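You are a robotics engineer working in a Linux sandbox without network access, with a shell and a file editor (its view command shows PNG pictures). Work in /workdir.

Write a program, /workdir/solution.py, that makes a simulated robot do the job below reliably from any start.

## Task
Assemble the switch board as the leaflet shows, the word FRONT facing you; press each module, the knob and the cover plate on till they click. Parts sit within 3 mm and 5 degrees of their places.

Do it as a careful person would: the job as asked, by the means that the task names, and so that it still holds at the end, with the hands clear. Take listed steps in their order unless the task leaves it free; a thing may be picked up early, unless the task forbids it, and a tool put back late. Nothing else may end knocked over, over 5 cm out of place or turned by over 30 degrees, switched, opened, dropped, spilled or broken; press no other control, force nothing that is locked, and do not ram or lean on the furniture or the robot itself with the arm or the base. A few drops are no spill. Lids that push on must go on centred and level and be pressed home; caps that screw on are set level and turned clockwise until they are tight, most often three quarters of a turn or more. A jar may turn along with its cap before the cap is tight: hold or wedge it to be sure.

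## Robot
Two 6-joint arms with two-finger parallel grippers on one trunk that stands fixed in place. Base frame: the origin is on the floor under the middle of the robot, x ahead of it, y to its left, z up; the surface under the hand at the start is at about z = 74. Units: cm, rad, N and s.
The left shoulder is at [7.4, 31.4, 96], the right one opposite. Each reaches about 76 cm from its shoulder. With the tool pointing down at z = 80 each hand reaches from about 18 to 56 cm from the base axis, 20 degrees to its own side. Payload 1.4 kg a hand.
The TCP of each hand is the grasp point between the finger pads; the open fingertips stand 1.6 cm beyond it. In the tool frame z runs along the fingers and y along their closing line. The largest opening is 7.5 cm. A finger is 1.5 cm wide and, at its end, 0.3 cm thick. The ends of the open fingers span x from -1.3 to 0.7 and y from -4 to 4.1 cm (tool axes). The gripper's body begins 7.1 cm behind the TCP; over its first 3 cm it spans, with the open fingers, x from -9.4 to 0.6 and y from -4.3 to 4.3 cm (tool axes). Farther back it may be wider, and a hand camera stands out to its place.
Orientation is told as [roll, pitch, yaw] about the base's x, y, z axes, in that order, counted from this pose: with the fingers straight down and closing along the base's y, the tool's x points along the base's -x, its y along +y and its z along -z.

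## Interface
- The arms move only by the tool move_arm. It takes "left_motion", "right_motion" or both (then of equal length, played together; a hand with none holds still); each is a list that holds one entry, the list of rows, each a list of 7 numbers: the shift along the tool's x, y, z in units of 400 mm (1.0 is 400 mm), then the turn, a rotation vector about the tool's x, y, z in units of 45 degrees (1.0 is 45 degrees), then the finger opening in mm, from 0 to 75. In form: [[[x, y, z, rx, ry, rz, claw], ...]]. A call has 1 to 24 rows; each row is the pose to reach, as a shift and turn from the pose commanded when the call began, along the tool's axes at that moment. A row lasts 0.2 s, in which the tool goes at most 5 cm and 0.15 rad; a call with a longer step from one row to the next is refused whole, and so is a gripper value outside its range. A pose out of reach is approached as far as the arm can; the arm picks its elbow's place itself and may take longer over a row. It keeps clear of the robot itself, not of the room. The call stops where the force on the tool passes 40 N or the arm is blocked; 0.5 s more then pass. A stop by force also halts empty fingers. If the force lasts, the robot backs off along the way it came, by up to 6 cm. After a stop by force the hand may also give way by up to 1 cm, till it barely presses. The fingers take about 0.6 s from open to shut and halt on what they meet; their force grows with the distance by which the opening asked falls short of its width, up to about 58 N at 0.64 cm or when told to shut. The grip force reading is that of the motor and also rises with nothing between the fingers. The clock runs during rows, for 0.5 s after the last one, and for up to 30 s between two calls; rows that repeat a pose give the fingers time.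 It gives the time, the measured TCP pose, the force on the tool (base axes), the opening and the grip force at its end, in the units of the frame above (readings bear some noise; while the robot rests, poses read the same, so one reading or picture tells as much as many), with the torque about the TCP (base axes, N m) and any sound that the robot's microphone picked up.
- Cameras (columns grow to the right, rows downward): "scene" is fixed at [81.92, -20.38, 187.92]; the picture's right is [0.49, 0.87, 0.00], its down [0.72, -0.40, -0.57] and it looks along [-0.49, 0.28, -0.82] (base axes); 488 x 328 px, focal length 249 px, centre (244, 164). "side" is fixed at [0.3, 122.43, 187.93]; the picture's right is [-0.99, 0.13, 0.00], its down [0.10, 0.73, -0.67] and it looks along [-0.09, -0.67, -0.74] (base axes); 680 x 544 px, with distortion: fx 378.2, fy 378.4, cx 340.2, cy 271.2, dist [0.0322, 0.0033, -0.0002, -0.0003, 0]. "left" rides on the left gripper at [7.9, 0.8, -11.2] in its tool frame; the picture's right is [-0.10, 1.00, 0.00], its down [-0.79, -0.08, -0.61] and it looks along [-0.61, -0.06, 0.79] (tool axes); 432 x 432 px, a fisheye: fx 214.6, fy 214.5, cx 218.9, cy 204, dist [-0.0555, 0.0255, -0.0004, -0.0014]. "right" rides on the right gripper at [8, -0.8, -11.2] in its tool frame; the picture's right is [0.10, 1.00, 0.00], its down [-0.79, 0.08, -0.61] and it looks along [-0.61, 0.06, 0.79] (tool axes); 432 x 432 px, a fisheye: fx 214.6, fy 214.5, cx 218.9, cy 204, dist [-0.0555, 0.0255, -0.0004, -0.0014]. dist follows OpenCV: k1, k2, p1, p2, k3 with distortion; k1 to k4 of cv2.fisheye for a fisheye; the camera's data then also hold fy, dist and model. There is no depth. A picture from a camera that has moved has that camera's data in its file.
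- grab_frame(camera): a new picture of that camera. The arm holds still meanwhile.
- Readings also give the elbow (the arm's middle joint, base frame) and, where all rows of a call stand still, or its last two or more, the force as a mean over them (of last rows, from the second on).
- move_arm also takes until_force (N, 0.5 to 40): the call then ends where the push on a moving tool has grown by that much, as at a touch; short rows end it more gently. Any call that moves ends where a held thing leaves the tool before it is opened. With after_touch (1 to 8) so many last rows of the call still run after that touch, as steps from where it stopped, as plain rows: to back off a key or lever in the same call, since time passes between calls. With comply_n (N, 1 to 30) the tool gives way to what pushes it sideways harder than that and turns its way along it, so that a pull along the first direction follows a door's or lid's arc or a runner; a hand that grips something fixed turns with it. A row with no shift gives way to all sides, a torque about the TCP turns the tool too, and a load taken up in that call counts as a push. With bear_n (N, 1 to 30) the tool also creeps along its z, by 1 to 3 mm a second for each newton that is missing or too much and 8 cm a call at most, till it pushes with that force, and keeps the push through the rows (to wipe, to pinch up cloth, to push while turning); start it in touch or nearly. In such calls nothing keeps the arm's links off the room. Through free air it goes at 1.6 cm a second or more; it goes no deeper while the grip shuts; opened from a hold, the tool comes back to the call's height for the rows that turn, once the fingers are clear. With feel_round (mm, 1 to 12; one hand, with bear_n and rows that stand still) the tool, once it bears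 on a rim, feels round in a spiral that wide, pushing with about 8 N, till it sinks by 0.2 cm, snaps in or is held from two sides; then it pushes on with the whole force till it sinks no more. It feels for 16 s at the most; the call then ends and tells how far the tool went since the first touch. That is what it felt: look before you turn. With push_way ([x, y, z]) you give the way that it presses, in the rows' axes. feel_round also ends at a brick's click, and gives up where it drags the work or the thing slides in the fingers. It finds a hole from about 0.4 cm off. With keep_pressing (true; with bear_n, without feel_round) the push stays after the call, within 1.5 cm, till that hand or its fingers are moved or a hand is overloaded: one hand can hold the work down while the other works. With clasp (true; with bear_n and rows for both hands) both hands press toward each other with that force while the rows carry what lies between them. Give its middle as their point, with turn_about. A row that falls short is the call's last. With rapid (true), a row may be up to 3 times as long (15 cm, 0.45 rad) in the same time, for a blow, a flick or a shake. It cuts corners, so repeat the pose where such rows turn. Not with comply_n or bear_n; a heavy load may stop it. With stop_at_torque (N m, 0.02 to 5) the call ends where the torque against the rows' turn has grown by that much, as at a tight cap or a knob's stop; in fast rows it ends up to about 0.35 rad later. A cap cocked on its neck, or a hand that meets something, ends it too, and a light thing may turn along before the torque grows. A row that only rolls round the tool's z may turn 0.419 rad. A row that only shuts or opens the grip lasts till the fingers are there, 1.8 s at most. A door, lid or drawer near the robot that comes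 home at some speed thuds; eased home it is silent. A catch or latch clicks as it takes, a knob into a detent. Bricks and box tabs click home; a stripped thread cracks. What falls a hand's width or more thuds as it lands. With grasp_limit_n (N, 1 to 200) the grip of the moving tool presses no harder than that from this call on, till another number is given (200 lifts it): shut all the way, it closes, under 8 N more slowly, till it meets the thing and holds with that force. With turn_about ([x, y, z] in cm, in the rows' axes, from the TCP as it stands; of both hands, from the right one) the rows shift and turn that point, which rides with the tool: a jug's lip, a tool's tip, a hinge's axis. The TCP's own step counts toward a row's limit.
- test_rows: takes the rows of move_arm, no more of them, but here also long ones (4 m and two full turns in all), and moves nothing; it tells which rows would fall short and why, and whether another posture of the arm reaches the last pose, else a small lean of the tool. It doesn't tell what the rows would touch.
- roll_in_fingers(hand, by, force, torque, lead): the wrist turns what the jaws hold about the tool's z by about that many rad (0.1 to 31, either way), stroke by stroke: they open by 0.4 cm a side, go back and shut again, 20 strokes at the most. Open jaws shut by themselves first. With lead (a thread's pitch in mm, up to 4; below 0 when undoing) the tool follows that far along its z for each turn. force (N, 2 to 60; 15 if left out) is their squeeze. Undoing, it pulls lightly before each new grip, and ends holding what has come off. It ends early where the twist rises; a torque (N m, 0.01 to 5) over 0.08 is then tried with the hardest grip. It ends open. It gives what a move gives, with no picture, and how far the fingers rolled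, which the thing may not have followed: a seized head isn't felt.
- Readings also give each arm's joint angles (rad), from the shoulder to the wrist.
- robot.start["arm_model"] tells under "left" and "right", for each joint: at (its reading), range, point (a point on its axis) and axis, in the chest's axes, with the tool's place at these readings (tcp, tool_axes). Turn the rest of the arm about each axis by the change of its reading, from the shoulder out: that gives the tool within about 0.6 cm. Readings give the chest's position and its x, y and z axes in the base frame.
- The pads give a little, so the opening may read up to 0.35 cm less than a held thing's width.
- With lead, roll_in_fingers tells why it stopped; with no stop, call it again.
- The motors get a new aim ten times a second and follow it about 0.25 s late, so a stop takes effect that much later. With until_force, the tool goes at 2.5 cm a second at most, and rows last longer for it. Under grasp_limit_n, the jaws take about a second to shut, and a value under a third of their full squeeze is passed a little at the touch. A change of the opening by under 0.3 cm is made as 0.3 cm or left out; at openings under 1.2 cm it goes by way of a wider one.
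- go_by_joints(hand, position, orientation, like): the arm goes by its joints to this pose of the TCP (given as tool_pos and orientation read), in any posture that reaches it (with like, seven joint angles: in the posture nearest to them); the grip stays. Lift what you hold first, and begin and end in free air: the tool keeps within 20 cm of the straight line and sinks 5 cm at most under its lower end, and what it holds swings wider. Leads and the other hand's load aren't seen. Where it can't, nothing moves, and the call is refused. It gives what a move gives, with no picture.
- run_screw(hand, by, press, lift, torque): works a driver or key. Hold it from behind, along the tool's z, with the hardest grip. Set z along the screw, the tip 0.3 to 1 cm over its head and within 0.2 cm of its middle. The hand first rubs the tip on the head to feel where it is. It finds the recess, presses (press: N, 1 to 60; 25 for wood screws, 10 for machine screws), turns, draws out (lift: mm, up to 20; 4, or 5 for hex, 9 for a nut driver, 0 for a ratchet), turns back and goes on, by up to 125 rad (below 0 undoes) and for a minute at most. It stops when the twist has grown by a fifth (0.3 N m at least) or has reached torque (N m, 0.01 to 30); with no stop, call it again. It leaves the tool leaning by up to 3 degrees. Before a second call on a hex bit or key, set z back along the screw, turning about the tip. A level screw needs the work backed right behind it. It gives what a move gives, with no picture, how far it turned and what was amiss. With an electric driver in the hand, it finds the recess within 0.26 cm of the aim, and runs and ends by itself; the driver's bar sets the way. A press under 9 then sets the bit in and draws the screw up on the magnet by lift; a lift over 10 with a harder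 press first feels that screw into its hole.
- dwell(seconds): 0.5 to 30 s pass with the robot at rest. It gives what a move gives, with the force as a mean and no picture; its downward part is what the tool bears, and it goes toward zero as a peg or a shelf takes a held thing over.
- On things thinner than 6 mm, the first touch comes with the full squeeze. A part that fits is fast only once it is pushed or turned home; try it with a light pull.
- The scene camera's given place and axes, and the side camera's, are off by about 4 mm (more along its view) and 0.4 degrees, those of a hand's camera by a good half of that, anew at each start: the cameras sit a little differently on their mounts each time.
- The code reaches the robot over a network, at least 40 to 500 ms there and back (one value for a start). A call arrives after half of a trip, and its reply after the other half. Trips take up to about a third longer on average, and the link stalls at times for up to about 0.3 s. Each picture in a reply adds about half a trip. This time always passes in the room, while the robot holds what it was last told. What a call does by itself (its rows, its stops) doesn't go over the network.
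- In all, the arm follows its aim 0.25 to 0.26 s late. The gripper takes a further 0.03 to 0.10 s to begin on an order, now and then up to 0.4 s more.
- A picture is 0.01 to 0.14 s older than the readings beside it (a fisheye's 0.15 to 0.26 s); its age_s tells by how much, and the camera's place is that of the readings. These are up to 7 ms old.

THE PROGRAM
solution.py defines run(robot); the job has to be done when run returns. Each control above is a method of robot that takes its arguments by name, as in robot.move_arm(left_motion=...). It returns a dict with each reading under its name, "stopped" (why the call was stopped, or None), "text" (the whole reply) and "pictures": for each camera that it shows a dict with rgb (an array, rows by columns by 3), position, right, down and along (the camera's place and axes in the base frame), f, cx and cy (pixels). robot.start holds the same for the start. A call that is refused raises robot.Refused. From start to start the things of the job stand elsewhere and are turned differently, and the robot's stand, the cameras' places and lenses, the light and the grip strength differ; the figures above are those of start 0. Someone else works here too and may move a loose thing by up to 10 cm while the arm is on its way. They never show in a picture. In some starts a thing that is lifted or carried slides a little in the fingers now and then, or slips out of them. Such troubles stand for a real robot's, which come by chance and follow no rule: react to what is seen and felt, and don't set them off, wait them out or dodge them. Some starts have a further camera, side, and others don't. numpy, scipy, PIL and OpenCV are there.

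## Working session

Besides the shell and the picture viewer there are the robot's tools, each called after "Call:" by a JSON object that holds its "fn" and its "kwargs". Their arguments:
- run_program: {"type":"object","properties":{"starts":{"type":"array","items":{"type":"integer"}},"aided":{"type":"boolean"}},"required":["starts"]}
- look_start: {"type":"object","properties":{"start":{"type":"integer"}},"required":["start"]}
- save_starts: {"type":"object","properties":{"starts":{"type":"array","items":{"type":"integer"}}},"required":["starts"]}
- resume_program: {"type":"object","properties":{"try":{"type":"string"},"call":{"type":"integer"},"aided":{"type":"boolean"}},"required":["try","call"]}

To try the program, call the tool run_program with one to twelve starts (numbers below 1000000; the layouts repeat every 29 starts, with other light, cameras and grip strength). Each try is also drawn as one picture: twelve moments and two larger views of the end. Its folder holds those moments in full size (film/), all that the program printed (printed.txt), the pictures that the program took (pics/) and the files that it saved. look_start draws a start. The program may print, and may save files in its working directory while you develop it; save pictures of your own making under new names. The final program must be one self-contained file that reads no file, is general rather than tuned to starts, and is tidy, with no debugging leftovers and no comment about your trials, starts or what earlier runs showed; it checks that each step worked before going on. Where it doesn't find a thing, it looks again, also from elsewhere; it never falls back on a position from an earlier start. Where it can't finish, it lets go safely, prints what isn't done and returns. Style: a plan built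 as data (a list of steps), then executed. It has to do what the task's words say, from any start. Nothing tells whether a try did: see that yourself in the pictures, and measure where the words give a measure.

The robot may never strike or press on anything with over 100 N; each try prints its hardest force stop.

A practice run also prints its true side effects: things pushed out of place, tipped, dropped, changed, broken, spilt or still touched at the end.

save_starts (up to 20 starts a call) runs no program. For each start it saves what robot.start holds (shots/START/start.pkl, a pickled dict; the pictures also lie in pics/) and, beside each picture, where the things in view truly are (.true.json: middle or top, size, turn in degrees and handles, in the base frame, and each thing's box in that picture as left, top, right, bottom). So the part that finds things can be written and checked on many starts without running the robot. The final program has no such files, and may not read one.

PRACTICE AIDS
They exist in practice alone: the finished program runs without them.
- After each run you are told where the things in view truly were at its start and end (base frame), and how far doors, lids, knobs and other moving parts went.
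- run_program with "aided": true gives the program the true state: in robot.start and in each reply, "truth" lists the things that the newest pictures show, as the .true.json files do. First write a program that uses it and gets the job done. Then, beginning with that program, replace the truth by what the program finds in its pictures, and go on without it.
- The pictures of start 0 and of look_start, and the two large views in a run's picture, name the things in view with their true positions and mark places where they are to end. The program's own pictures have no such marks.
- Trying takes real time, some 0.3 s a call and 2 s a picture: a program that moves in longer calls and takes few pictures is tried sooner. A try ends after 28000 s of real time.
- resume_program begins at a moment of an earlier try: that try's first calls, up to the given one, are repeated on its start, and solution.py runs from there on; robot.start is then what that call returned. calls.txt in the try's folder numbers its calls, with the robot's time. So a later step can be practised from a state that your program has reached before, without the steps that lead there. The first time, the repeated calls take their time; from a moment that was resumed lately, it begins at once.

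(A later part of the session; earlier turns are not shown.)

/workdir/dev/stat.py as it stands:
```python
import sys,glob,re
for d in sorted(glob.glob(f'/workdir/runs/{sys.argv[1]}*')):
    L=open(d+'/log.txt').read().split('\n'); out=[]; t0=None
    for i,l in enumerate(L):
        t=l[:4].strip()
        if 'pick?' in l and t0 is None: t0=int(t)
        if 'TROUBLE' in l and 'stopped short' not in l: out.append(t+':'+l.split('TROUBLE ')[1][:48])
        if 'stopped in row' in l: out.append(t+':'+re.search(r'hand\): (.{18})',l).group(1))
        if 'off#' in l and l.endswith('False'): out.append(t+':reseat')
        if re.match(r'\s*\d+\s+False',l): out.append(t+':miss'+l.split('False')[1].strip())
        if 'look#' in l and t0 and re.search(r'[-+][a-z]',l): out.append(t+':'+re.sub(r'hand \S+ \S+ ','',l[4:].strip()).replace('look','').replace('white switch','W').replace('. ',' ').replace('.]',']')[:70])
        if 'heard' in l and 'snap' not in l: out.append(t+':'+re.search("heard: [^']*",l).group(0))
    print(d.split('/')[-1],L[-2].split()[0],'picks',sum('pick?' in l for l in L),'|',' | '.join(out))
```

Call:
{"fn": "run_program", "kwargs": {"starts": [322,323,324,325,326,327,328,329,330,331,332,333]}}

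```text
start 322: the program ran to its end; ended at 1378 s after 722 calls; force stops 0; side effects: none; picture: runs/059_start322/film.png
truly, at the start (base frame, cm): switch board frame middle [51.6, -13.8, 76.0], turned 91.0 degrees; white switch module middle [52.8, 14.8, 76.1], turned -90.0 degrees; white switch module middle [43.6, 22.3, 75.5], turned -63.0 degrees; black blank module middle [47.1, 6.5, 75.4], turned -66.0 degrees; white switch module middle [60.5, 30.7, 75.1], turned 90.0 degrees; fan regulator module middle [61.0, 19.8, 76.5], turned -90.0 degrees; green pilot light module middle [43.4, 1.3, 75.4], turned 171.0 degrees; red switch module middle [55.9, 5.1, 75.5], turned 12.0 degrees; three-pin outlet module middle [61.0, 11.3, 76.0], turned -90.0 degrees; white switch module middle [44.6, 14.8, 76.1], turned -90.0 degrees; black blank module middle [56.4, 21.0, 75.4], turned 6.0 degrees; round fan knob middle [61.6, 0.7, 75.2], turned -15.0 degrees; brown cover plate middle [52.0, -37.8, 76.6], turned -97.0 degrees; yellow t-shirt middle [40.4, 61.7, 76.8], its own corners (two of the hem, then the upper outer ends) [[38.1, 56.6, 74.1], [32.6, 66.8, 74.2], [32.2, 66.1, 74.2], [45.1, 59.3, 74.1]], the middle of its top edge [46.2, 66.5, 74.5], 19% lying open; cover tray middle [52.0, -37.8, 75.1], turned -97.0 degrees; module tray middle [52.8, 11.8, 74.7], turned -90.0 degrees
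truly, at the end (base frame, cm): switch board frame middle [31.2, 6.5, 76.0], turned -90.0 degrees; white switch module middle [35.1, 9.9, 77.5], turned 90.0 degrees; white switch module middle [35.0, 5.4, 77.5], turned 89.0 degrees; black blank module middle [35.1, 7.6, 77.5], turned 89.0 degrees; white switch module middle [27.3, 3.2, 77.6], turned 89.0 degrees; fan regulator module middle [35.1, 2.0, 78.0], turned 90.0 degrees; green pilot light module middle [27.4, 12.2, 77.5], turned 89.0 degrees; red switch module middle [27.4, 9.9, 77.6], turned 89.0 degrees; three-pin outlet module middle [27.4, 6.5, 77.5], turned -90.0 degrees; white switch module middle [35.2, 12.1, 77.6], turned -91.0 degrees; black blank module middle [27.3, 0.9, 77.4], turned 89.0 degrees; round fan knob middle [35.1, 2.0, 80.0], turned -67.0 degrees; brown cover plate middle [31.2, 6.5, 78.4], turned -90.0 degrees; yellow t-shirt middle [40.4, 61.7, 76.8], its own corners (two of the hem, then the upper outer ends) [[38.1, 56.6, 74.1], [32.6, 66.8, 74.2], [32.2, 66.1, 74.2], [45.1, 59.3, 74.1]], the middle of its top edge [46.2, 66.5, 74.5], 19% lying open; cover tray middle [52.0, -37.8, 75.1], turned -97.0 degrees
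The switch board is assembled.

start 323: the program ran to its end; ended at 1226 s after 677 calls; force stops 0; side effects: none; picture: runs/059_start323/film.png
truly, at the start (base frame, cm): switch board frame middle [56.9, -0.3, 76.0], turned 174.0 degrees; white switch module middle [45.4, 22.7, 75.5], turned 69.0 degrees; white switch module middle [53.9, 29.7, 75.5], turned 55.0 degrees; black blank module middle [53.9, 14.4, 75.4], turned -57.0 degrees; white switch module middle [48.3, 14.7, 75.5], turned 177.0 degrees; fan regulator module middle [60.6, 33.0, 76.5], turned -92.0 degrees; green pilot light module middle [42.6, 14.7, 75.4], turned 86.0 degrees; red switch module middle [52.0, 22.3, 76.1], turned -92.0 degrees; three-pin outlet module middle [60.3, 24.5, 76.0], turned -92.0 degrees; white switch module middle [42.2, 29.3, 75.5], turned -172.0 degrees; black blank module middle [52.4, 34.3, 76.0], turned -92.0 degrees; round fan knob middle [60.1, 16.0, 75.2], turned -92.0 degrees; brown cover plate middle [52.8, -24.2, 76.6], turned -90.0 degrees; module tray middle [52.1, 25.3, 74.7], turned -92.0 degrees; cover tray middle [52.8, -24.2, 75.1], turned -90.0 degrees
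truly, at the end (base frame, cm): switch board frame middle [30.0, 5.7, 76.0], turned -90.0 degrees; white switch module middle [33.8, 11.4, 77.6], turned 91.0 degrees; white switch module middle [33.8, 4.6, 77.6], turned 91.0 degrees; black blank module middle [26.1, 0.1, 77.5], turned 90.0 degrees; white switch module middle [26.1, 2.3, 77.6], turned 90.0 degrees; fan regulator module middle [33.9, 1.3, 78.0], turned -90.0 degrees; green pilot light module middle [26.1, 11.3, 77.4], turned 90.0 degrees; red switch module middle [26.1, 9.1, 77.6], turned 90.0 degrees; three-pin outlet module middle [26.1, 5.7, 77.5], turned -89.0 degrees; white switch module middle [33.8, 9.1, 77.6], turned 89.0 degrees; black blank module middle [33.8, 6.9, 77.5], turned 90.0 degrees; round fan knob middle [33.9, 1.3, 80.0], turned -4.0 degrees; brown cover plate middle [30.0, 5.7, 78.4], turned 91.0 degrees; module tray middle [52.1, 25.3, 74.7], turned -92.0 degrees; cover tray middle [52.8, -24.2, 75.1], turned -90.0 degrees; yellow t-shirt middle [40.4, 76.7, 76.8], its own corners (two of the hem, then the upper outer ends) [[38.1, 71.6, 74.1], [32.6, 81.8, 74.2], [32.2, 81.1, 74.2], [45.1, 74.3, 74.1]], the middle of its top edge [46.2, 81.5, 74.5], 19% lying open
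The switch board is assembled.

start 324: the program ran to its end; ended at 1225 s after 624 calls; force stops 0; side effects: none; picture: runs/059_start324/film.png
truly, at the start (base frame, cm): switch board frame middle [53.7, -14.2, 76.0], turned -39.0 degrees; white switch module middle [54.8, 14.7, 75.5], turned 22.0 degrees; white switch module middle [44.6, 20.8, 76.1], turned -90.0 degrees; black blank module middle [44.6, 8.8, 76.0], turned -90.0 degrees; white switch module middle [52.8, 2.8, 76.1], turned -90.0 degrees; fan regulator module middle [61.0, 19.8, 76.5], turned -90.0 degrees; green pilot light module middle [44.6, 2.8, 76.0], turned -90.0 degrees; red switch module middle [49.7, 12.9, 75.5], turned -179.0 degrees; three-pin outlet module middle [61.0, 11.3, 76.0], turned -90.0 degrees; white switch module middle [44.6, 14.8, 76.1], turned -90.0 degrees; black blank module middle [50.5, 23.0, 75.4], turned 100.0 degrees; round fan knob middle [58.2, 1.5, 75.2], turned -153.0 degrees; brown cover plate middle [53.5, -40.2, 76.6], turned -87.0 degrees; yellow t-shirt middle [40.4, 61.7, 76.8], its own corners (two of the hem, then the upper outer ends) [[38.1, 56.6, 74.1], [32.6, 66.8, 74.2], [32.2, 66.1, 74.2], [45.1, 59.3, 74.1]], the middle of its top edge [46.2, 66.5, 74.5], 19% lying open; cover tray middle [53.5, -40.2, 75.1], turned -87.0 degrees
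truly, at the end (base frame, cm): switch board frame middle [31.2, 6.5, 76.0], turned -90.0 degrees; white switch module middle [35.1, 9.9, 77.6], turned 90.0 degrees; white switch module middle [35.1, 12.1, 77.6], turned -90.0 degrees; black blank module middle [35.1, 7.6, 77.5], turned -90.0 degrees; white switch module middle [27.3, 3.2, 77.5], turned 90.0 degrees; fan regulator module middle [35.1, 2.0, 78.0], turned 90.0 degrees; green pilot light module middle [27.4, 12.2, 77.5], turned -90.0 degrees; red switch module middle [27.4, 9.9, 77.6], turned 89.0 degrees; three-pin outlet module middle [27.4, 6.5, 77.5], turned -90.0 degrees; white switch module middle [35.1, 5.4, 77.5], turned 90.0 degrees; black blank module middle [27.3, 0.9, 77.5], turned 90.0 degrees; round fan knob middle [35.1, 2.0, 80.0], turned -35.0 degrees; brown cover plate middle [31.2, 6.5, 78.4], turned 90.0 degrees; yellow t-shirt middle [40.4, 61.7, 76.8], its own corners (two of the hem, then the upper outer ends) [[38.1, 56.6, 74.1], [32.6, 66.8, 74.2], [32.2, 66.1, 74.2], [45.1, 59.3, 74.1]], the middle of its top edge [46.2, 66.5, 74.5], 19% lying open; cover tray middle [53.5, -40.2, 75.1], turned -87.0 degrees
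The switch board is assembled.

start 325: the program ran to its end; ended at 1145 s after 629 calls; force stops 0; side effects: none; picture: runs/059_start325/film.png
truly, at the start (base frame, cm): switch board frame middle [56.3, -11.1, 76.0], turned 0.0 degrees; white switch module middle [51.1, 26.8, 75.5], turned -93.0 degrees; white switch module middle [44.6, 25.8, 76.1], turned -90.0 degrees; black blank module middle [44.6, 13.8, 76.0], turned -90.0 degrees; white switch module middle [60.9, 6.1, 75.5], turned -165.0 degrees; fan regulator module middle [61.0, 24.8, 76.5], turned -90.0 degrees; green pilot light module middle [43.5, 6.5, 75.4], turned 76.0 degrees; red switch module middle [52.1, 14.4, 75.5], turned 75.0 degrees; three-pin outlet module middle [61.0, 16.3, 76.0], turned -90.0 degrees; white switch module middle [44.6, 19.8, 76.1], turned -90.0 degrees; black blank module middle [53.3, 7.4, 75.4], turned -110.0 degrees; round fan knob middle [56.5, 32.2, 74.8], turned 157.0 degrees; brown cover plate middle [52.8, -37.3, 76.6], turned -96.0 degrees; yellow t-shirt middle [40.4, 66.7, 76.8], its own corners (two of the hem, then the upper outer ends) [[38.1, 61.6, 74.1], [32.6, 71.8, 74.2], [32.2, 71.1, 74.2], [45.1, 64.3, 74.1]], the middle of its top edge [46.2, 71.5, 74.5], 19% lying open; cover tray middle [52.8, -37.3, 75.1], turned -96.0 degrees; module tray middle [52.8, 16.8, 74.7], turned -90.0 degrees
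truly, at the end (base frame, cm): switch board frame middle [30.4, 6.5, 76.0], turned -91.0 degrees; white switch module middle [34.1, 5.4, 77.6], turned 89.0 degrees; white switch module middle [34.2, 9.9, 77.6], turned -90.0 degrees; black blank module middle [34.2, 7.6, 77.5], turned -91.0 degrees; white switch module middle [26.4, 3.2, 77.5], turned 89.0 degrees; fan regulator module middle [34.1, 2.0, 78.0], turned 89.0 degrees; green pilot light module middle [26.6, 12.2, 77.5], turned 89.0 degrees; red switch module middle [26.5, 10.0, 77.5], turned 89.0 degrees; three-pin outlet module middle [26.5, 6.6, 77.5], turned -90.0 degrees; white switch module middle [34.3, 12.1, 77.6], turned -91.0 degrees; black blank module middle [26.4, 1.0, 77.5], turned 88.0 degrees; round fan knob middle [34.1, 2.0, 80.0], turned -38.0 degrees; brown cover plate middle [30.4, 6.5, 78.4], turned -92.0 degrees; yellow t-shirt middle [40.4, 66.7, 76.8], its own corners (two of the hem, then the upper outer ends) [[38.1, 61.6, 74.1], [32.6, 71.8, 74.2], [32.2, 71.1, 74.2], [45.1, 64.3, 74.1]], the middle of its top edge [46.2, 71.5, 74.5], 19% lying open; cover tray middle [52.8, -37.3, 75.1], turned -96.0 degrees; module tray middle [52.8, 16.8, 74.7], turned -90.0 degrees
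The switch board is assembled.

start 326: the program ran to its end; ended at 1412 s after 780 calls; force stops 0; side effects: none; picture: runs/059_start326/film.png
truly, at the start (base frame, cm): switch board frame middle [57.1, -8.9, 76.0], turned -84.0 degrees; white switch module middle [49.2, 21.0, 75.5], turned -131.0 degrees; white switch module middle [36.0, 34.0, 75.1], turned 151.0 degrees; black blank module middle [46.5, 13.5, 75.4], turned 67.0 degrees; white switch module middle [54.8, 6.1, 75.5], turned -58.0 degrees; fan regulator module middle [58.9, 27.3, 76.5], turned 84.0 degrees; green pilot light module middle [45.7, 6.1, 75.4], turned 81.0 degrees; red switch module middle [52.8, 13.8, 76.1], turned -90.0 degrees; three-pin outlet module middle [60.2, 18.2, 76.0], turned 109.0 degrees; white switch module middle [42.8, 22.4, 75.5], turned 3.0 degrees; black blank module middle [43.6, 26.5, 75.4], turned 87.0 degrees; round fan knob middle [61.8, 7.2, 75.2], turned 110.0 degrees; brown cover plate middle [52.7, -33.0, 76.6], turned -93.0 degrees; yellow t-shirt middle [40.4, 66.7, 76.8], its own corners (two of the hem, then the upper outer ends) [[38.1, 61.6, 74.1], [32.6, 71.8, 74.2], [32.2, 71.1, 74.2], [45.1, 64.3, 74.1]], the middle of its top edge [46.2, 71.5, 74.5], 19% lying open; cover tray middle [52.7, -33.0, 75.1], turned -93.0 degrees; module tray middle [52.8, 16.8, 74.7], turned -90.0 degrees
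truly, at the end (base frame, cm): switch board frame middle [31.0, 6.8, 76.0], turned -91.0 degrees; white switch module middle [34.9, 10.1, 77.6], turned 89.0 degrees; white switch module middle [34.9, 12.3, 77.5], turned 89.0 degrees; black blank module middle [27.1, 1.2, 77.4], turned 89.0 degrees; white switch module middle [34.8, 5.6, 77.5], turned 89.0 degrees; fan regulator module middle [34.8, 2.2, 78.0], turned -91.0 degrees; green pilot light module middle [27.3, 12.4, 77.5], turned 89.0 degrees; red switch module middle [27.2, 10.2, 77.6], turned 89.0 degrees; three-pin outlet module middle [27.2, 6.8, 77.5], turned -90.0 degrees; white switch module middle [27.1, 3.4, 77.5], turned 89.0 degrees; black blank module middle [34.9, 7.8, 77.4], turned 89.0 degrees; round fan knob middle [34.8, 2.2, 80.0], turned 65.0 degrees; brown cover plate middle [31.0, 6.8, 78.4], turned -91.0 degrees; yellow t-shirt middle [40.4, 66.7, 76.8], its own corners (two of the hem, then the upper outer ends) [[38.1, 61.6, 74.1], [32.6, 71.8, 74.2], [32.2, 71.1, 74.2], [45.1, 64.3, 74.1]], the middle of its top edge [46.2, 71.5, 74.5], 19% lying open; cover tray middle [52.7, -33.0, 75.1], turned -93.0 degrees; module tray middle [52.7, 16.8, 74.7], turned -90.0 degrees
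The switch board is assembled.

start 327: the program ran to its end; ended at 758 s after 329 calls; force stops 0; side effects: sb white1 is still touched; picture: runs/059_start327/film.png
truly, at the start (base frame, cm): switch board frame middle [49.7, -8.4, 76.0], turned -11.0 degrees; white switch module middle [50.1, 19.6, 75.5], turned 111.0 degrees; white switch module middle [44.6, 25.8, 76.1], turned -90.0 degrees; black blank module middle [47.1, 7.4, 75.4], turned 48.0 degrees; white switch module middle [52.8, 7.8, 76.1], turned -90.0 degrees; fan regulator module middle [60.3, 23.5, 76.5], turned 111.0 degrees; green pilot light module middle [26.9, 23.7, 75.0], turned 137.0 degrees; red switch module middle [51.2, 12.0, 75.5], turned -79.0 degrees; three-pin outlet module middle [61.0, 16.3, 76.0], turned -90.0 degrees; white switch module middle [43.6, 19.6, 75.5], turned 106.0 degrees; black blank module middle [52.8, 25.8, 76.0], turned -90.0 degrees; round fan knob middle [61.4, 10.1, 75.2], turned 67.0 degrees; brown cover plate middle [51.9, -33.7, 76.6], turned -85.0 degrees; yellow t-shirt middle [40.4, 66.7, 76.8], its own corners (two of the hem, then the upper outer ends) [[38.1, 61.6, 74.1], [32.6, 71.8, 74.2], [32.2, 71.1, 74.2], [45.1, 64.3, 74.1]], the middle of its top edge [46.2, 71.5, 74.5], 19% lying open; cover tray middle [51.9, -33.7, 75.1], turned -85.0 degrees; module tray middle [52.8, 16.8, 74.7], turned -90.0 degrees
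truly, at the end (base frame, cm): switch board frame middle [34.0, 42.4, 90.2], turned 20.0 degrees; white switch module middle [52.6, 28.8, 75.5], turned 126.0 degrees; white switch module middle [27.6, 44.1, 93.4], turned -161.0 degrees; black blank module middle [53.1, 16.8, 75.4], turned 73.0 degrees; white switch module middle [54.1, 37.4, 76.1], turned -17.0 degrees; fan regulator module middle [58.9, 38.8, 76.5], turned -166.0 degrees; green pilot light module middle [26.9, 23.7, 75.0], turned 137.0 degrees; red switch module middle [54.9, 24.9, 75.5], turned -19.0 degrees; three-pin outlet module middle [63.6, 38.5, 76.0], turned -76.0 degrees; white switch module middle [46.3, 26.9, 75.5], turned 121.0 degrees; black blank module middle [51.5, 36.8, 76.0], turned -19.0 degrees; round fan knob middle [66.0, 22.0, 75.2], turned 81.0 degrees; brown cover plate middle [51.9, -33.7, 76.6], turned -85.0 degrees; yellow t-shirt middle [40.4, 66.7, 76.8], its own corners (two of the hem, then the upper outer ends) [[38.1, 61.6, 74.1], [32.6, 71.8, 74.2], [32.2, 71.1, 74.2], [45.1, 64.3, 74.1]], the middle of its top edge [46.2, 71.5, 74.5], 19% lying open; cover tray middle [51.9, -33.7, 75.1], turned -85.0 degrees; module tray middle [56.0, 26.5, 74.7], turned -76.0 degrees
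Stopped, as the white switch won't go into its slot. Not done: white switch, white switch, blank, white switch, fan regulator, pilot light, red switch, outlet, white switch, blank, knob, cover

start 328: the program ran to its end; ended at 1189 s after 655 calls; force stops 0; side effects: none; picture: runs/059_start328/film.png
truly, at the start (base frame, cm): switch board frame middle [55.2, 1.0, 76.0], turned -86.0 degrees; white switch module middle [57.2, 28.5, 76.1], turned -89.0 degrees; white switch module middle [48.8, 34.3, 76.1], turned -89.0 degrees; black blank module middle [47.1, 22.7, 75.4], turned 172.0 degrees; white switch module middle [58.7, 17.8, 75.5], turned -105.0 degrees; fan regulator module middle [65.1, 36.1, 76.5], turned -159.0 degrees; green pilot light module middle [50.5, 15.0, 75.4], turned 79.0 degrees; red switch module middle [57.3, 22.5, 76.1], turned -89.0 degrees; three-pin outlet module middle [65.4, 25.2, 76.0], turned -89.0 degrees; white switch module middle [48.6, 28.9, 75.5], turned -60.0 degrees; black blank module middle [57.0, 34.5, 76.0], turned -89.0 degrees; round fan knob middle [65.6, 16.7, 75.2], turned -89.0 degrees; brown cover plate middle [57.5, -24.2, 76.6], turned -92.0 degrees; cover tray middle [57.5, -24.2, 75.1], turned -92.0 degrees; yellow t-shirt middle [45.4, 76.7, 76.8], its own corners (two of the hem, then the upper outer ends) [[43.1, 71.6, 74.1], [37.6, 81.8, 74.2], [37.2, 81.1, 74.2], [50.1, 74.3, 74.1]], the middle of its top edge [51.2, 81.5, 74.5], 19% lying open
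truly, at the end (base frame, cm): switch board frame middle [30.7, 6.7, 76.0], turned -92.0 degrees; white switch module middle [34.7, 9.9, 77.6], turned 88.0 degrees; white switch module middle [34.7, 12.2, 77.6], turned 88.0 degrees; black blank module middle [26.6, 1.3, 77.5], turned -92.0 degrees; white switch module middle [26.7, 3.5, 77.6], turned 88.0 degrees; fan regulator module middle [34.4, 2.1, 78.0], turned 88.0 degrees; green pilot light module middle [27.1, 12.5, 77.5], turned 88.0 degrees; red switch module middle [26.9, 10.3, 77.6], turned 88.0 degrees; three-pin outlet module middle [26.9, 6.9, 77.5], turned -92.0 degrees; white switch module middle [34.5, 5.5, 77.6], turned 88.0 degrees; black blank module middle [34.6, 7.7, 77.5], turned -92.0 degrees; round fan knob middle [34.4, 2.1, 80.0], turned 164.0 degrees; brown cover plate middle [30.7, 6.7, 78.4], turned 87.0 degrees; module tray middle [57.2, 25.5, 74.7], turned -89.0 degrees; cover tray middle [57.6, -24.2, 75.1], turned -91.0 degrees; yellow t-shirt middle [45.4, 76.7, 76.8], its own corners (two of the hem, then the upper outer ends) [[43.1, 71.6, 74.1], [37.6, 81.8, 74.2], [37.2, 81.1, 74.2], [50.1, 74.3, 74.1]], the middle of its top edge [51.2, 81.5, 74.5], 19% lying open
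The switch board is assembled.

start 329: the program ran to its end; ended at 1136 s after 613 calls; force stops 0; side effects: none; picture: runs/059_start329/film.png
truly, at the start (base frame, cm): switch board frame middle [56.7, -4.5, 76.0], turned -166.0 degrees; white switch module middle [52.4, 24.2, 76.1], turned -86.0 degrees; white switch module middle [43.9, 31.7, 75.5], turned -90.0 degrees; black blank module middle [44.6, 17.6, 76.0], turned -86.0 degrees; white switch module middle [53.2, 12.2, 76.1], turned -86.0 degrees; fan regulator module middle [58.5, 28.3, 76.5], turned -160.0 degrees; green pilot light module middle [47.1, 10.6, 75.4], turned 49.0 degrees; red switch module middle [52.8, 18.2, 76.1], turned -86.0 degrees; three-pin outlet module middle [60.8, 21.2, 76.0], turned -86.0 degrees; white switch module middle [45.3, 22.0, 75.5], turned -96.0 degrees; black blank module middle [52.0, 30.1, 76.0], turned -86.0 degrees; brown cover plate middle [52.7, -30.8, 76.6], turned -85.0 degrees; yellow t-shirt middle [40.4, 71.7, 76.8], its own corners (two of the hem, then the upper outer ends) [[38.1, 66.6, 74.1], [32.6, 76.8, 74.2], [32.2, 76.1, 74.2], [45.1, 69.3, 74.1]], the middle of its top edge [46.2, 76.5, 74.5], 19% lying open; cover tray middle [52.7, -30.8, 75.1], turned -85.0 degrees; module tray middle [52.6, 21.2, 74.7], turned -86.0 degrees
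truly, at the end (base frame, cm): switch board frame middle [30.8, 6.1, 76.0], turned -91.0 degrees; white switch module middle [34.7, 11.6, 77.6], turned -91.0 degrees; white switch module middle [34.6, 4.9, 77.6], turned 89.0 degrees; black blank module middle [26.8, 0.5, 77.5], turned 89.0 degrees; white switch module middle [26.8, 2.7, 77.5], turned -91.0 degrees; fan regulator module middle [34.6, 1.5, 78.0], turned 89.0 degrees; green pilot light module middle [27.0, 11.7, 77.5], turned 89.0 degrees; red switch module middle [26.9, 9.5, 77.6], turned -91.0 degrees; three-pin outlet module middle [26.9, 6.1, 77.5], turned -91.0 degrees; white switch module middle [34.6, 9.4, 77.6], turned 89.0 degrees; black blank module middle [34.6, 7.1, 77.5], turned 89.0 degrees; round fan knob middle [34.6, 1.5, 80.0], turned 164.0 degrees; brown cover plate middle [30.8, 6.1, 78.4], turned -91.0 degrees; cover tray middle [52.7, -30.8, 75.1], turned -85.0 degrees; yellow t-shirt middle [40.4, 71.7, 76.8], its own corners (two of the hem, then the upper outer ends) [[38.1, 66.6, 74.1], [32.6, 76.8, 74.2], [32.2, 76.1, 74.2], [45.1, 69.3, 74.1]], the middle of its top edge [46.2, 76.5, 74.5], 19% lying open; module tray middle [52.6, 21.2, 74.7], turned -86.0 degrees
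The switch board is assembled.

start 330: the program ran to its end; ended at 1128 s after 629 calls; force stops 0; side effects: none; picture: runs/059_start330/film.png
truly, at the start (base frame, cm): switch board frame middle [50.0, -2.7, 76.0], turned -91.0 degrees; white switch module middle [50.8, 23.8, 75.5], turned 13.0 degrees; white switch module middle [54.7, 31.5, 75.5], turned -44.0 degrees; black blank module middle [46.8, 30.4, 75.4], turned -135.0 degrees; white switch module middle [52.8, 12.8, 76.1], turned -90.0 degrees; fan regulator module middle [61.0, 29.8, 76.5], turned -90.0 degrees; green pilot light module middle [44.6, 12.8, 76.0], turned -90.0 degrees; red switch module middle [52.8, 18.8, 76.1], turned -90.0 degrees; three-pin outlet module middle [61.0, 21.3, 76.0], turned -90.0 degrees; white switch module middle [44.6, 24.8, 76.1], turned -90.0 degrees; black blank module middle [58.6, 39.6, 75.0], turned 95.0 degrees; round fan knob middle [61.0, 12.8, 75.2], turned -90.0 degrees; brown cover plate middle [52.2, -28.6, 76.6], turned -99.0 degrees; yellow t-shirt middle [40.4, 71.7, 76.8], its own corners (two of the hem, then the upper outer ends) [[38.1, 66.6, 74.1], [32.6, 76.8, 74.2], [32.2, 76.1, 74.2], [45.1, 69.3, 74.1]], the middle of its top edge [46.2, 76.5, 74.5], 19% lying open; cover tray middle [52.2, -28.6, 75.1], turned -99.0 degrees
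truly, at the end (base frame, cm): switch board frame middle [30.5, 7.4, 76.0], turned -90.0 degrees; white switch module middle [34.3, 6.3, 77.6], turned 90.0 degrees; white switch module middle [26.6, 4.0, 77.6], turned 90.0 degrees; black blank module middle [34.3, 8.6, 77.4], turned 91.0 degrees; white switch module middle [34.3, 13.1, 77.6], turned 91.0 degrees; fan regulator module middle [34.4, 2.9, 78.0], turned 91.0 degrees; green pilot light module middle [26.6, 13.0, 77.5], turned 90.0 degrees; red switch module middle [26.7, 10.8, 77.6], turned 90.0 degrees; three-pin outlet module middle [26.6, 7.4, 77.5], turned -90.0 degrees; white switch module middle [34.3, 10.8, 77.6], turned 90.0 degrees; black blank module middle [26.7, 1.8, 77.5], turned 90.0 degrees; round fan knob middle [34.4, 2.9, 80.0], turned -180.0 degrees; brown cover plate middle [30.5, 7.4, 78.4], turned -90.0 degrees; cover tray middle [52.1, -28.6, 75.1], turned -99.0 degrees; yellow t-shirt middle [40.4, 71.7, 76.8], its own corners (two of the hem, then the upper outer ends) [[38.1, 66.6, 74.1], [32.6, 76.8, 74.2], [32.2, 76.1, 74.2], [45.1, 69.3, 74.1]], the middle of its top edge [46.2, 76.5, 74.5], 19% lying open; module tray middle [52.8, 21.8, 74.7], turned -90.0 degrees
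The switch board is assembled.

start 331: the program ran to its end; ended at 1331 s after 721 calls; force stops 0; side effects: none; picture: runs/059_start331/film.png
truly, at the start (base frame, cm): switch board frame middle [52.6, -2.8, 76.0], turned -90.0 degrees; white switch module middle [52.8, 24.8, 76.1], turned -90.0 degrees; white switch module middle [42.7, 30.9, 75.5], turned -6.0 degrees; black blank module middle [34.2, 34.6, 75.0], turned -136.0 degrees; white switch module middle [45.9, 18.2, 75.5], turned 56.0 degrees; fan regulator module middle [61.6, 30.9, 76.5], turned -157.0 degrees; green pilot light module middle [44.6, 12.8, 76.0], turned -90.0 degrees; red switch module middle [54.1, 17.5, 75.5], turned -38.0 degrees; three-pin outlet module middle [62.3, 23.6, 76.0], turned 101.0 degrees; white switch module middle [43.1, 24.0, 75.5], turned 127.0 degrees; black blank module middle [54.9, 33.0, 75.4], turned 80.0 degrees; round fan knob middle [62.5, 15.2, 75.2], turned 24.0 degrees; brown cover plate middle [52.2, -27.7, 76.6], turned -90.0 degrees; yellow t-shirt middle [40.4, 71.7, 76.8], its own corners (two of the hem, then the upper outer ends) [[38.1, 66.6, 74.1], [32.6, 76.8, 74.2], [32.2, 76.1, 74.2], [45.1, 69.3, 74.1]], the middle of its top edge [46.2, 76.5, 74.5], 19% lying open; cover tray middle [52.2, -27.7, 75.1], turned -90.0 degrees; module tray middle [52.8, 21.8, 74.7], turned -90.0 degrees
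truly, at the end (base frame, cm): switch board frame middle [30.6, 6.0, 76.0], turned -91.0 degrees; white switch module middle [34.6, 11.6, 77.6], turned 88.0 degrees; white switch module middle [34.4, 4.8, 77.5], turned 89.0 degrees; black blank module middle [34.4, 7.1, 77.4], turned 89.0 degrees; white switch module middle [34.5, 9.3, 77.6], turned 89.0 degrees; fan regulator module middle [34.4, 1.5, 78.0], turned 89.0 degrees; green pilot light module middle [26.8, 11.7, 77.4], turned -91.0 degrees; red switch module middle [26.8, 9.5, 77.5], turned 89.0 degrees; three-pin outlet module middle [26.7, 6.1, 77.5], turned -91.0 degrees; white switch module middle [26.6, 2.7, 77.5], turned 89.0 degrees; black blank module middle [26.6, 0.5, 77.4], turned 89.0 degrees; round fan knob middle [34.4, 1.5, 80.0], turned -66.0 degrees; brown cover plate middle [30.6, 6.0, 78.4], turned -91.0 degrees; yellow t-shirt middle [40.4, 71.7, 76.8], its own corners (two of the hem, then the upper outer ends) [[38.1, 66.6, 74.1], [32.6, 76.8, 74.2], [32.2, 76.1, 74.2], [45.1, 69.3, 74.1]], the middle of its top edge [46.2, 76.5, 74.5], 19% lying open; cover tray middle [52.2, -27.7, 75.1], turned -90.0 degrees; module tray middle [52.8, 21.8, 74.7], turned -90.0 degrees
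The switch board is assembled.

start 332: the program ran to its end; ended at 1192 s after 561 calls; force stops 0; side effects: none; picture: runs/059_start332/film.png
truly, at the start (base frame, cm): switch board frame middle [46.9, -7.0, 76.0], turned -95.0 degrees; white switch module middle [53.0, 26.7, 76.1], turned -90.0 degrees; white switch module middle [44.8, 32.6, 76.1], turned -90.0 degrees; black blank module middle [43.1, 22.0, 75.4], turned 163.0 degrees; white switch module middle [53.1, 14.7, 76.1], turned -90.0 degrees; fan regulator module middle [60.7, 29.0, 76.5], turned -1.0 degrees; green pilot light module middle [44.9, 14.6, 76.0], turned -90.0 degrees; red switch module middle [53.1, 20.7, 76.1], turned -90.0 degrees; three-pin outlet module middle [61.7, 21.5, 76.0], turned -63.0 degrees; white switch module middle [44.8, 26.6, 76.1], turned -90.0 degrees; black blank module middle [51.0, 33.8, 75.4], turned 146.0 degrees; round fan knob middle [61.3, 14.7, 75.2], turned -90.0 degrees; brown cover plate middle [53.1, -31.4, 76.6], turned -94.0 degrees; cover tray middle [53.1, -31.4, 75.1], turned -94.0 degrees; yellow t-shirt middle [40.4, 71.7, 76.8], its own corners (two of the hem, then the upper outer ends) [[38.1, 66.6, 74.1], [32.6, 76.8, 74.2], [32.2, 76.1, 74.2], [45.1, 69.3, 74.1]], the middle of its top edge [46.2, 76.5, 74.5], 19% lying open
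truly, at the end (base frame, cm): switch board frame middle [31.0, 6.9, 76.0], turned -90.0 degrees; white switch module middle [34.8, 12.5, 77.5], turned 90.0 degrees; white switch module middle [27.2, 3.5, 77.6], turned 90.0 degrees; black blank module middle [34.8, 8.0, 77.5], turned 90.0 degrees; white switch module middle [34.8, 5.8, 77.6], turned 90.0 degrees; fan regulator module middle [34.9, 2.4, 78.0], turned -89.0 degrees; green pilot light module middle [27.1, 12.5, 77.5], turned -89.0 degrees; red switch module middle [27.1, 10.2, 77.6], turned 90.0 degrees; three-pin outlet module middle [27.1, 6.9, 77.5], turned -90.0 degrees; white switch module middle [34.8, 10.3, 77.6], turned 91.0 degrees; black blank module middle [27.2, 1.3, 77.5], turned 90.0 degrees; round fan knob middle [34.9, 2.4, 80.0], turned -165.0 degrees; brown cover plate middle [31.0, 6.9, 78.4], turned 91.0 degrees; cover tray middle [53.1, -31.4, 75.1], turned -94.0 degrees; yellow t-shirt middle [40.4, 71.7, 76.8], its own corners (two of the hem, then the upper outer ends) [[38.1, 66.6, 74.1], [32.6, 76.8, 74.2], [32.2, 76.1, 74.2], [45.1, 69.3, 74.1]], the middle of its top edge [46.2, 76.5, 74.5], 19% lying open; module tray middle [53.1, 23.7, 74.7], turned -90.0 degrees
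The switch board is assembled.

start 333: the program ran to its end; ended at 1293 s after 731 calls; force stops 0; side effects: none; picture: runs/059_start333/film.png
truly, at the start (base frame, cm): switch board frame middle [53.1, -0.3, 76.0], turned -69.0 degrees; white switch module middle [50.8, 29.3, 75.5], turned 45.0 degrees; white switch module middle [39.9, 42.4, 75.1], turned -87.0 degrees; black blank module middle [44.6, 23.8, 76.0], turned -90.0 degrees; white switch module middle [54.9, 16.0, 75.5], turned -65.0 degrees; fan regulator module middle [59.8, 31.8, 76.5], turned 170.0 degrees; green pilot light module middle [44.5, 19.3, 75.4], turned 90.0 degrees; red switch module middle [44.4, 35.3, 75.5], turned -19.0 degrees; three-pin outlet module middle [62.1, 24.1, 76.0], turned -155.0 degrees; white switch module middle [44.6, 29.8, 76.1], turned -90.0 degrees; black blank module middle [59.9, 37.4, 75.4], turned 96.0 degrees; round fan knob middle [61.5, 15.1, 75.2], turned -25.0 degrees; brown cover plate middle [51.8, -27.1, 76.6], turned -88.0 degrees; yellow t-shirt middle [40.4, 76.7, 76.8], its own corners (two of the hem, then the upper outer ends) [[38.1, 71.6, 74.1], [32.6, 81.8, 74.2], [32.2, 81.1, 74.2], [45.1, 74.3, 74.1]], the middle of its top edge [46.2, 81.5, 74.5], 19% lying open; cover tray middle [51.8, -27.1, 75.1], turned -88.0 degrees; module tray middle [52.8, 26.8, 74.7], turned -90.0 degrees
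truly, at the end (base frame, cm): switch board frame middle [30.4, 6.5, 76.0], turned -89.0 degrees; white switch module middle [34.3, 5.4, 77.6], turned 91.0 degrees; white switch module middle [26.6, 3.1, 77.6], turned 91.0 degrees; black blank module middle [34.2, 7.7, 77.4], turned 91.0 degrees; white switch module middle [34.2, 12.2, 77.6], turned 91.0 degrees; fan regulator module middle [34.3, 2.1, 78.0], turned 91.0 degrees; green pilot light module middle [26.5, 12.1, 77.5], turned 91.0 degrees; red switch module middle [26.5, 9.8, 77.6], turned 91.0 degrees; three-pin outlet module middle [26.6, 6.5, 77.5], turned -89.0 degrees; white switch module middle [34.2, 9.9, 77.6], turned 91.0 degrees; black blank module middle [26.7, 0.8, 77.5], turned 91.0 degrees; round fan knob middle [34.3, 2.1, 80.0], turned 178.0 degrees; brown cover plate middle [30.4, 6.5, 78.4], turned -90.0 degrees; cover tray middle [51.8, -27.1, 75.1], turned -88.0 degrees; yellow t-shirt middle [40.4, 76.7, 76.8], its own corners (two of the hem, then the upper outer ends) [[38.1, 71.6, 74.1], [32.6, 81.8, 74.2], [32.2, 81.1, 74.2], [45.1, 74.3, 74.1]], the middle of its top edge [46.2, 81.5, 74.5], 19% lying open; module tray middle [63.5, 29.5, 74.7], turned -110.0 degrees
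The switch board is assembled.
```

```bash
cd /workdir; python3 dev/stat.py 059 | cut -c1-420; cut -c1-150 runs/059_start327/log.txt | head -40
```

```text
059_start322 1378 picks 30 | 171:#27 -blank[50  7] +blank[47  6] | 588:miss[4.72, 6.72] | 597:#99 -knob[62  0] +knob[62 -2] | 630:#105 -blank[57 21] +blank[59 20] | 892:reseat | 1233:reseat | 1246:reseat
059_start323 1226 picks 28 | 
059_start324 1225 picks 25 | 
059_start325 1145 picks 25 | 952:reseat
059_start326 1412 picks 32 | 69:#11 -pilot light[46  6] +pilot light[43 11] | 737:reseat | 754:reseat | 770:reseat | 773:the pilot light won't go into its slot
059_start327 758 picks 9 | 82:#12 -blank[47  8] | 94:#13 -fan regulator[61 23] -outlet[61 16] -W[50 19] -red switch[51 12]  | 102:#14 -W[44 19] +W[24  3] | 109:#16 -W[24  2] | 138:#20 -W[45 26] -blank[53 26] -W[49 22] +W[42 24] +blank[53 28] +W[49 22 | 138:reseat | 144:#21 -W[27  8] | 144:miss[1.67, 3.88] | 180:#25 -blank[52 28] +blank[53 28] +W[45 30] | 223:reseat | 242:reseat | 262:reseat | 265:the white switch won
059_start328 1189 picks 28 | 387:miss[4.42, 6.61] | 906:miss[4.42, 6.69]
059_start329 1136 picks 26 | 60:#10 -pilot light[47 11] | 79:#12 +pilot light[43 14] | 261:miss[5.7, 1.63] | 263:miss[5.7, 1.63] | 488:miss[4.4, 6.59] | 546:reseat | 701:#129 -W[53 12] | 719:#134 +W[46 12]
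059_start330 1128 picks 25 | 84:#12 -pilot light[44 12] | 90:#14 +pilot light[53 15] | 108:#17 -pilot light[53 15] +pilot light[46 19]
059_start331 1331 picks 28 | 57:#6 -frame[53 -3] +frame[58 -3] | 57:miss[] | 513:miss[4.4, 6.6] | 815:reseat | 937:reseat | 954:reseat | 1239:the arm was blocke | 1243:the cover did not click
059_start332 1192 picks 22 | 450:miss[4.41, 6.61]
059_start333 1293 picks 32 | 332:#57 -W[32 30] +W[37 35] | 332:miss[5.7, 1.57] | 456:miss[4.4, 5.8] | 614:reseat | 630:reseat | 843:reseat | 1103:#211 +knob[68 15] | 1103:miss[0.0, 4.88] | 1120:#216 +knob[69 21] | 1120:miss[0.0, 4.9]
   8   look#0 hand 0.0 0.1 +frame[51. -9.] +white switch[44. 19.] +fan regulator[60. 23.] +outlet[61. 16.] +white switch[50. 19.] +red switch[52. 12.]
  38    outline (array([ 51.84, -34.14,  76.2 ,   0.  ,   0.  ,  93.14]), (array([379]), array([0.51])))
  38   look#4 hand 0.1 0.6 +cover[ 52. -34.]
  46   look#5 hand 0.3 1.8 +pilot light[27. 24.]
  46 pick? frame [49.8 -8.5 76. ] up [ 0. -0.  1.] right tilt -10 w 1.69 open 3.9 merit 12.5 [29.73  1.  ] #6 call 16
  69     True 1.67 [-0.04 -0.01 -0.1  -0.15 -0.11 -0.13]
  82   look#12 hand 0.2 0.4 -blank[47.  8.]
  94   look#13 hand 0.4 0.9 -fan regulator[61. 23.] -outlet[61. 16.] -white switch[50. 19.] -red switch[51. 12.] -white switch[53.  8.] -knob[62. 10.]
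  94 pick? frame [30.   0.5 76. ] up [-0.  0.  1.] left tilt -10 w 1.69 open 3.9 merit 8.3 [31.93  7.  ] #14 call 37
 102   look#14 hand 0.2 0.6 -white switch[44. 19.] +white switch[24.  3.]
 109   look#16 hand 0.0 0.1 -white switch[24.  2.]
 115     True 1.67 [ 0.    0.03  0.01  0.13  0.1  -0.12]
 138   look#20 hand 0.6 0.7 -white switch[45. 26.] -blank[53. 26.] -white switch[49. 22.] +white switch[42. 24.] +blank[53. 28.] +white switch[49. 22.
 138    off#20 [ 4.   -8.78  2.88  2.15 -2.58 89.93] False
 138 pick? white switch [27.   8.4 80.3] up [ 0.1 -0.   1. ] left tilt -0 w 2.19 open 4.4 merit 12.6 [32.57 30.  ] #21 call 56
 144   look#21 hand 0.5 0.1 -white switch[27.  8.]
 144     False [1.67, 3.88] 
 180   look#25 hand 0.3 0.6 -blank[52. 28.] +blank[53. 28.] +white switch[45. 30.]
 180 pick? white switch [44.6 29.6 76. ] up [-0. -0.  1.] left tilt 0 w 4.5 open 6.7 merit 6.3 last #26 call 68
 198     True 4.4 [ 0.05 -0.02 -0.25  0.01 -1.66  0.04]
 223    off#33 [-0.38  0.71  2.95  3.77  2.07 -0.66] False
 242    off#37 [ 0.04  0.66  3.    3.07  1.08 -0.63] False
 262    off#41 [ 0.06  0.66  3.03  3.28  1.66 -0.51] False
 265 TROUBLE the white switch won't go into its slot
 265 RECOVER #43 call 107
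 288 pick? white switch [44.6 29.5 76. ] up [0. 0. 1.] left tilt -0 w 4.5 open 6.7 merit 6.3 last #46 call 117
 302     True 4.4 [-0.04 -0.01 -0.13 -0.04 -2.24  0.1 ]
 327    off#53 [ 0.17  0.61  2.4   3.09  0.95 -0.4 ] False
 346    off#57 [ 0.13  0.58  2.25  3.82  1.85 -0.32] False
 364    off#61 [ 0.58 -0.36  1.74 -0.33  0.23 -0.01] False
 367 TROUBLE the white switch won't go into its slot
 367 RECOVER #63 call 156
 390 pick? white switch [44.9 29.5 75.6] up [ 0. -0.  1.] left tilt -0 w 4.5 open 6.7 merit 6.2 last #66 call 166
 404     True 4.4 [-0.07  0.01 -0.28  0.03 -1.98  0.04]
 430    off#73 [ 0.03  0.53  2.92  3.41  1.45 -0.08] False
 449    off#77 [ 0.09  1.46  3.65  3.53  1.99 -5.98] False
 468    off#81 [-0.08  0.66  3.23  3.18  1.81 -0.11] False
 472 TROUBLE the white switch won't go into its slot
 472 RECOVER #83 call 205
 494 pick? white switch [44.8 29.4 76. ] up [ 0. -0.  1.] left tilt -0 w 4.5 open 6.7 merit 6.3 last #86 call 215
```

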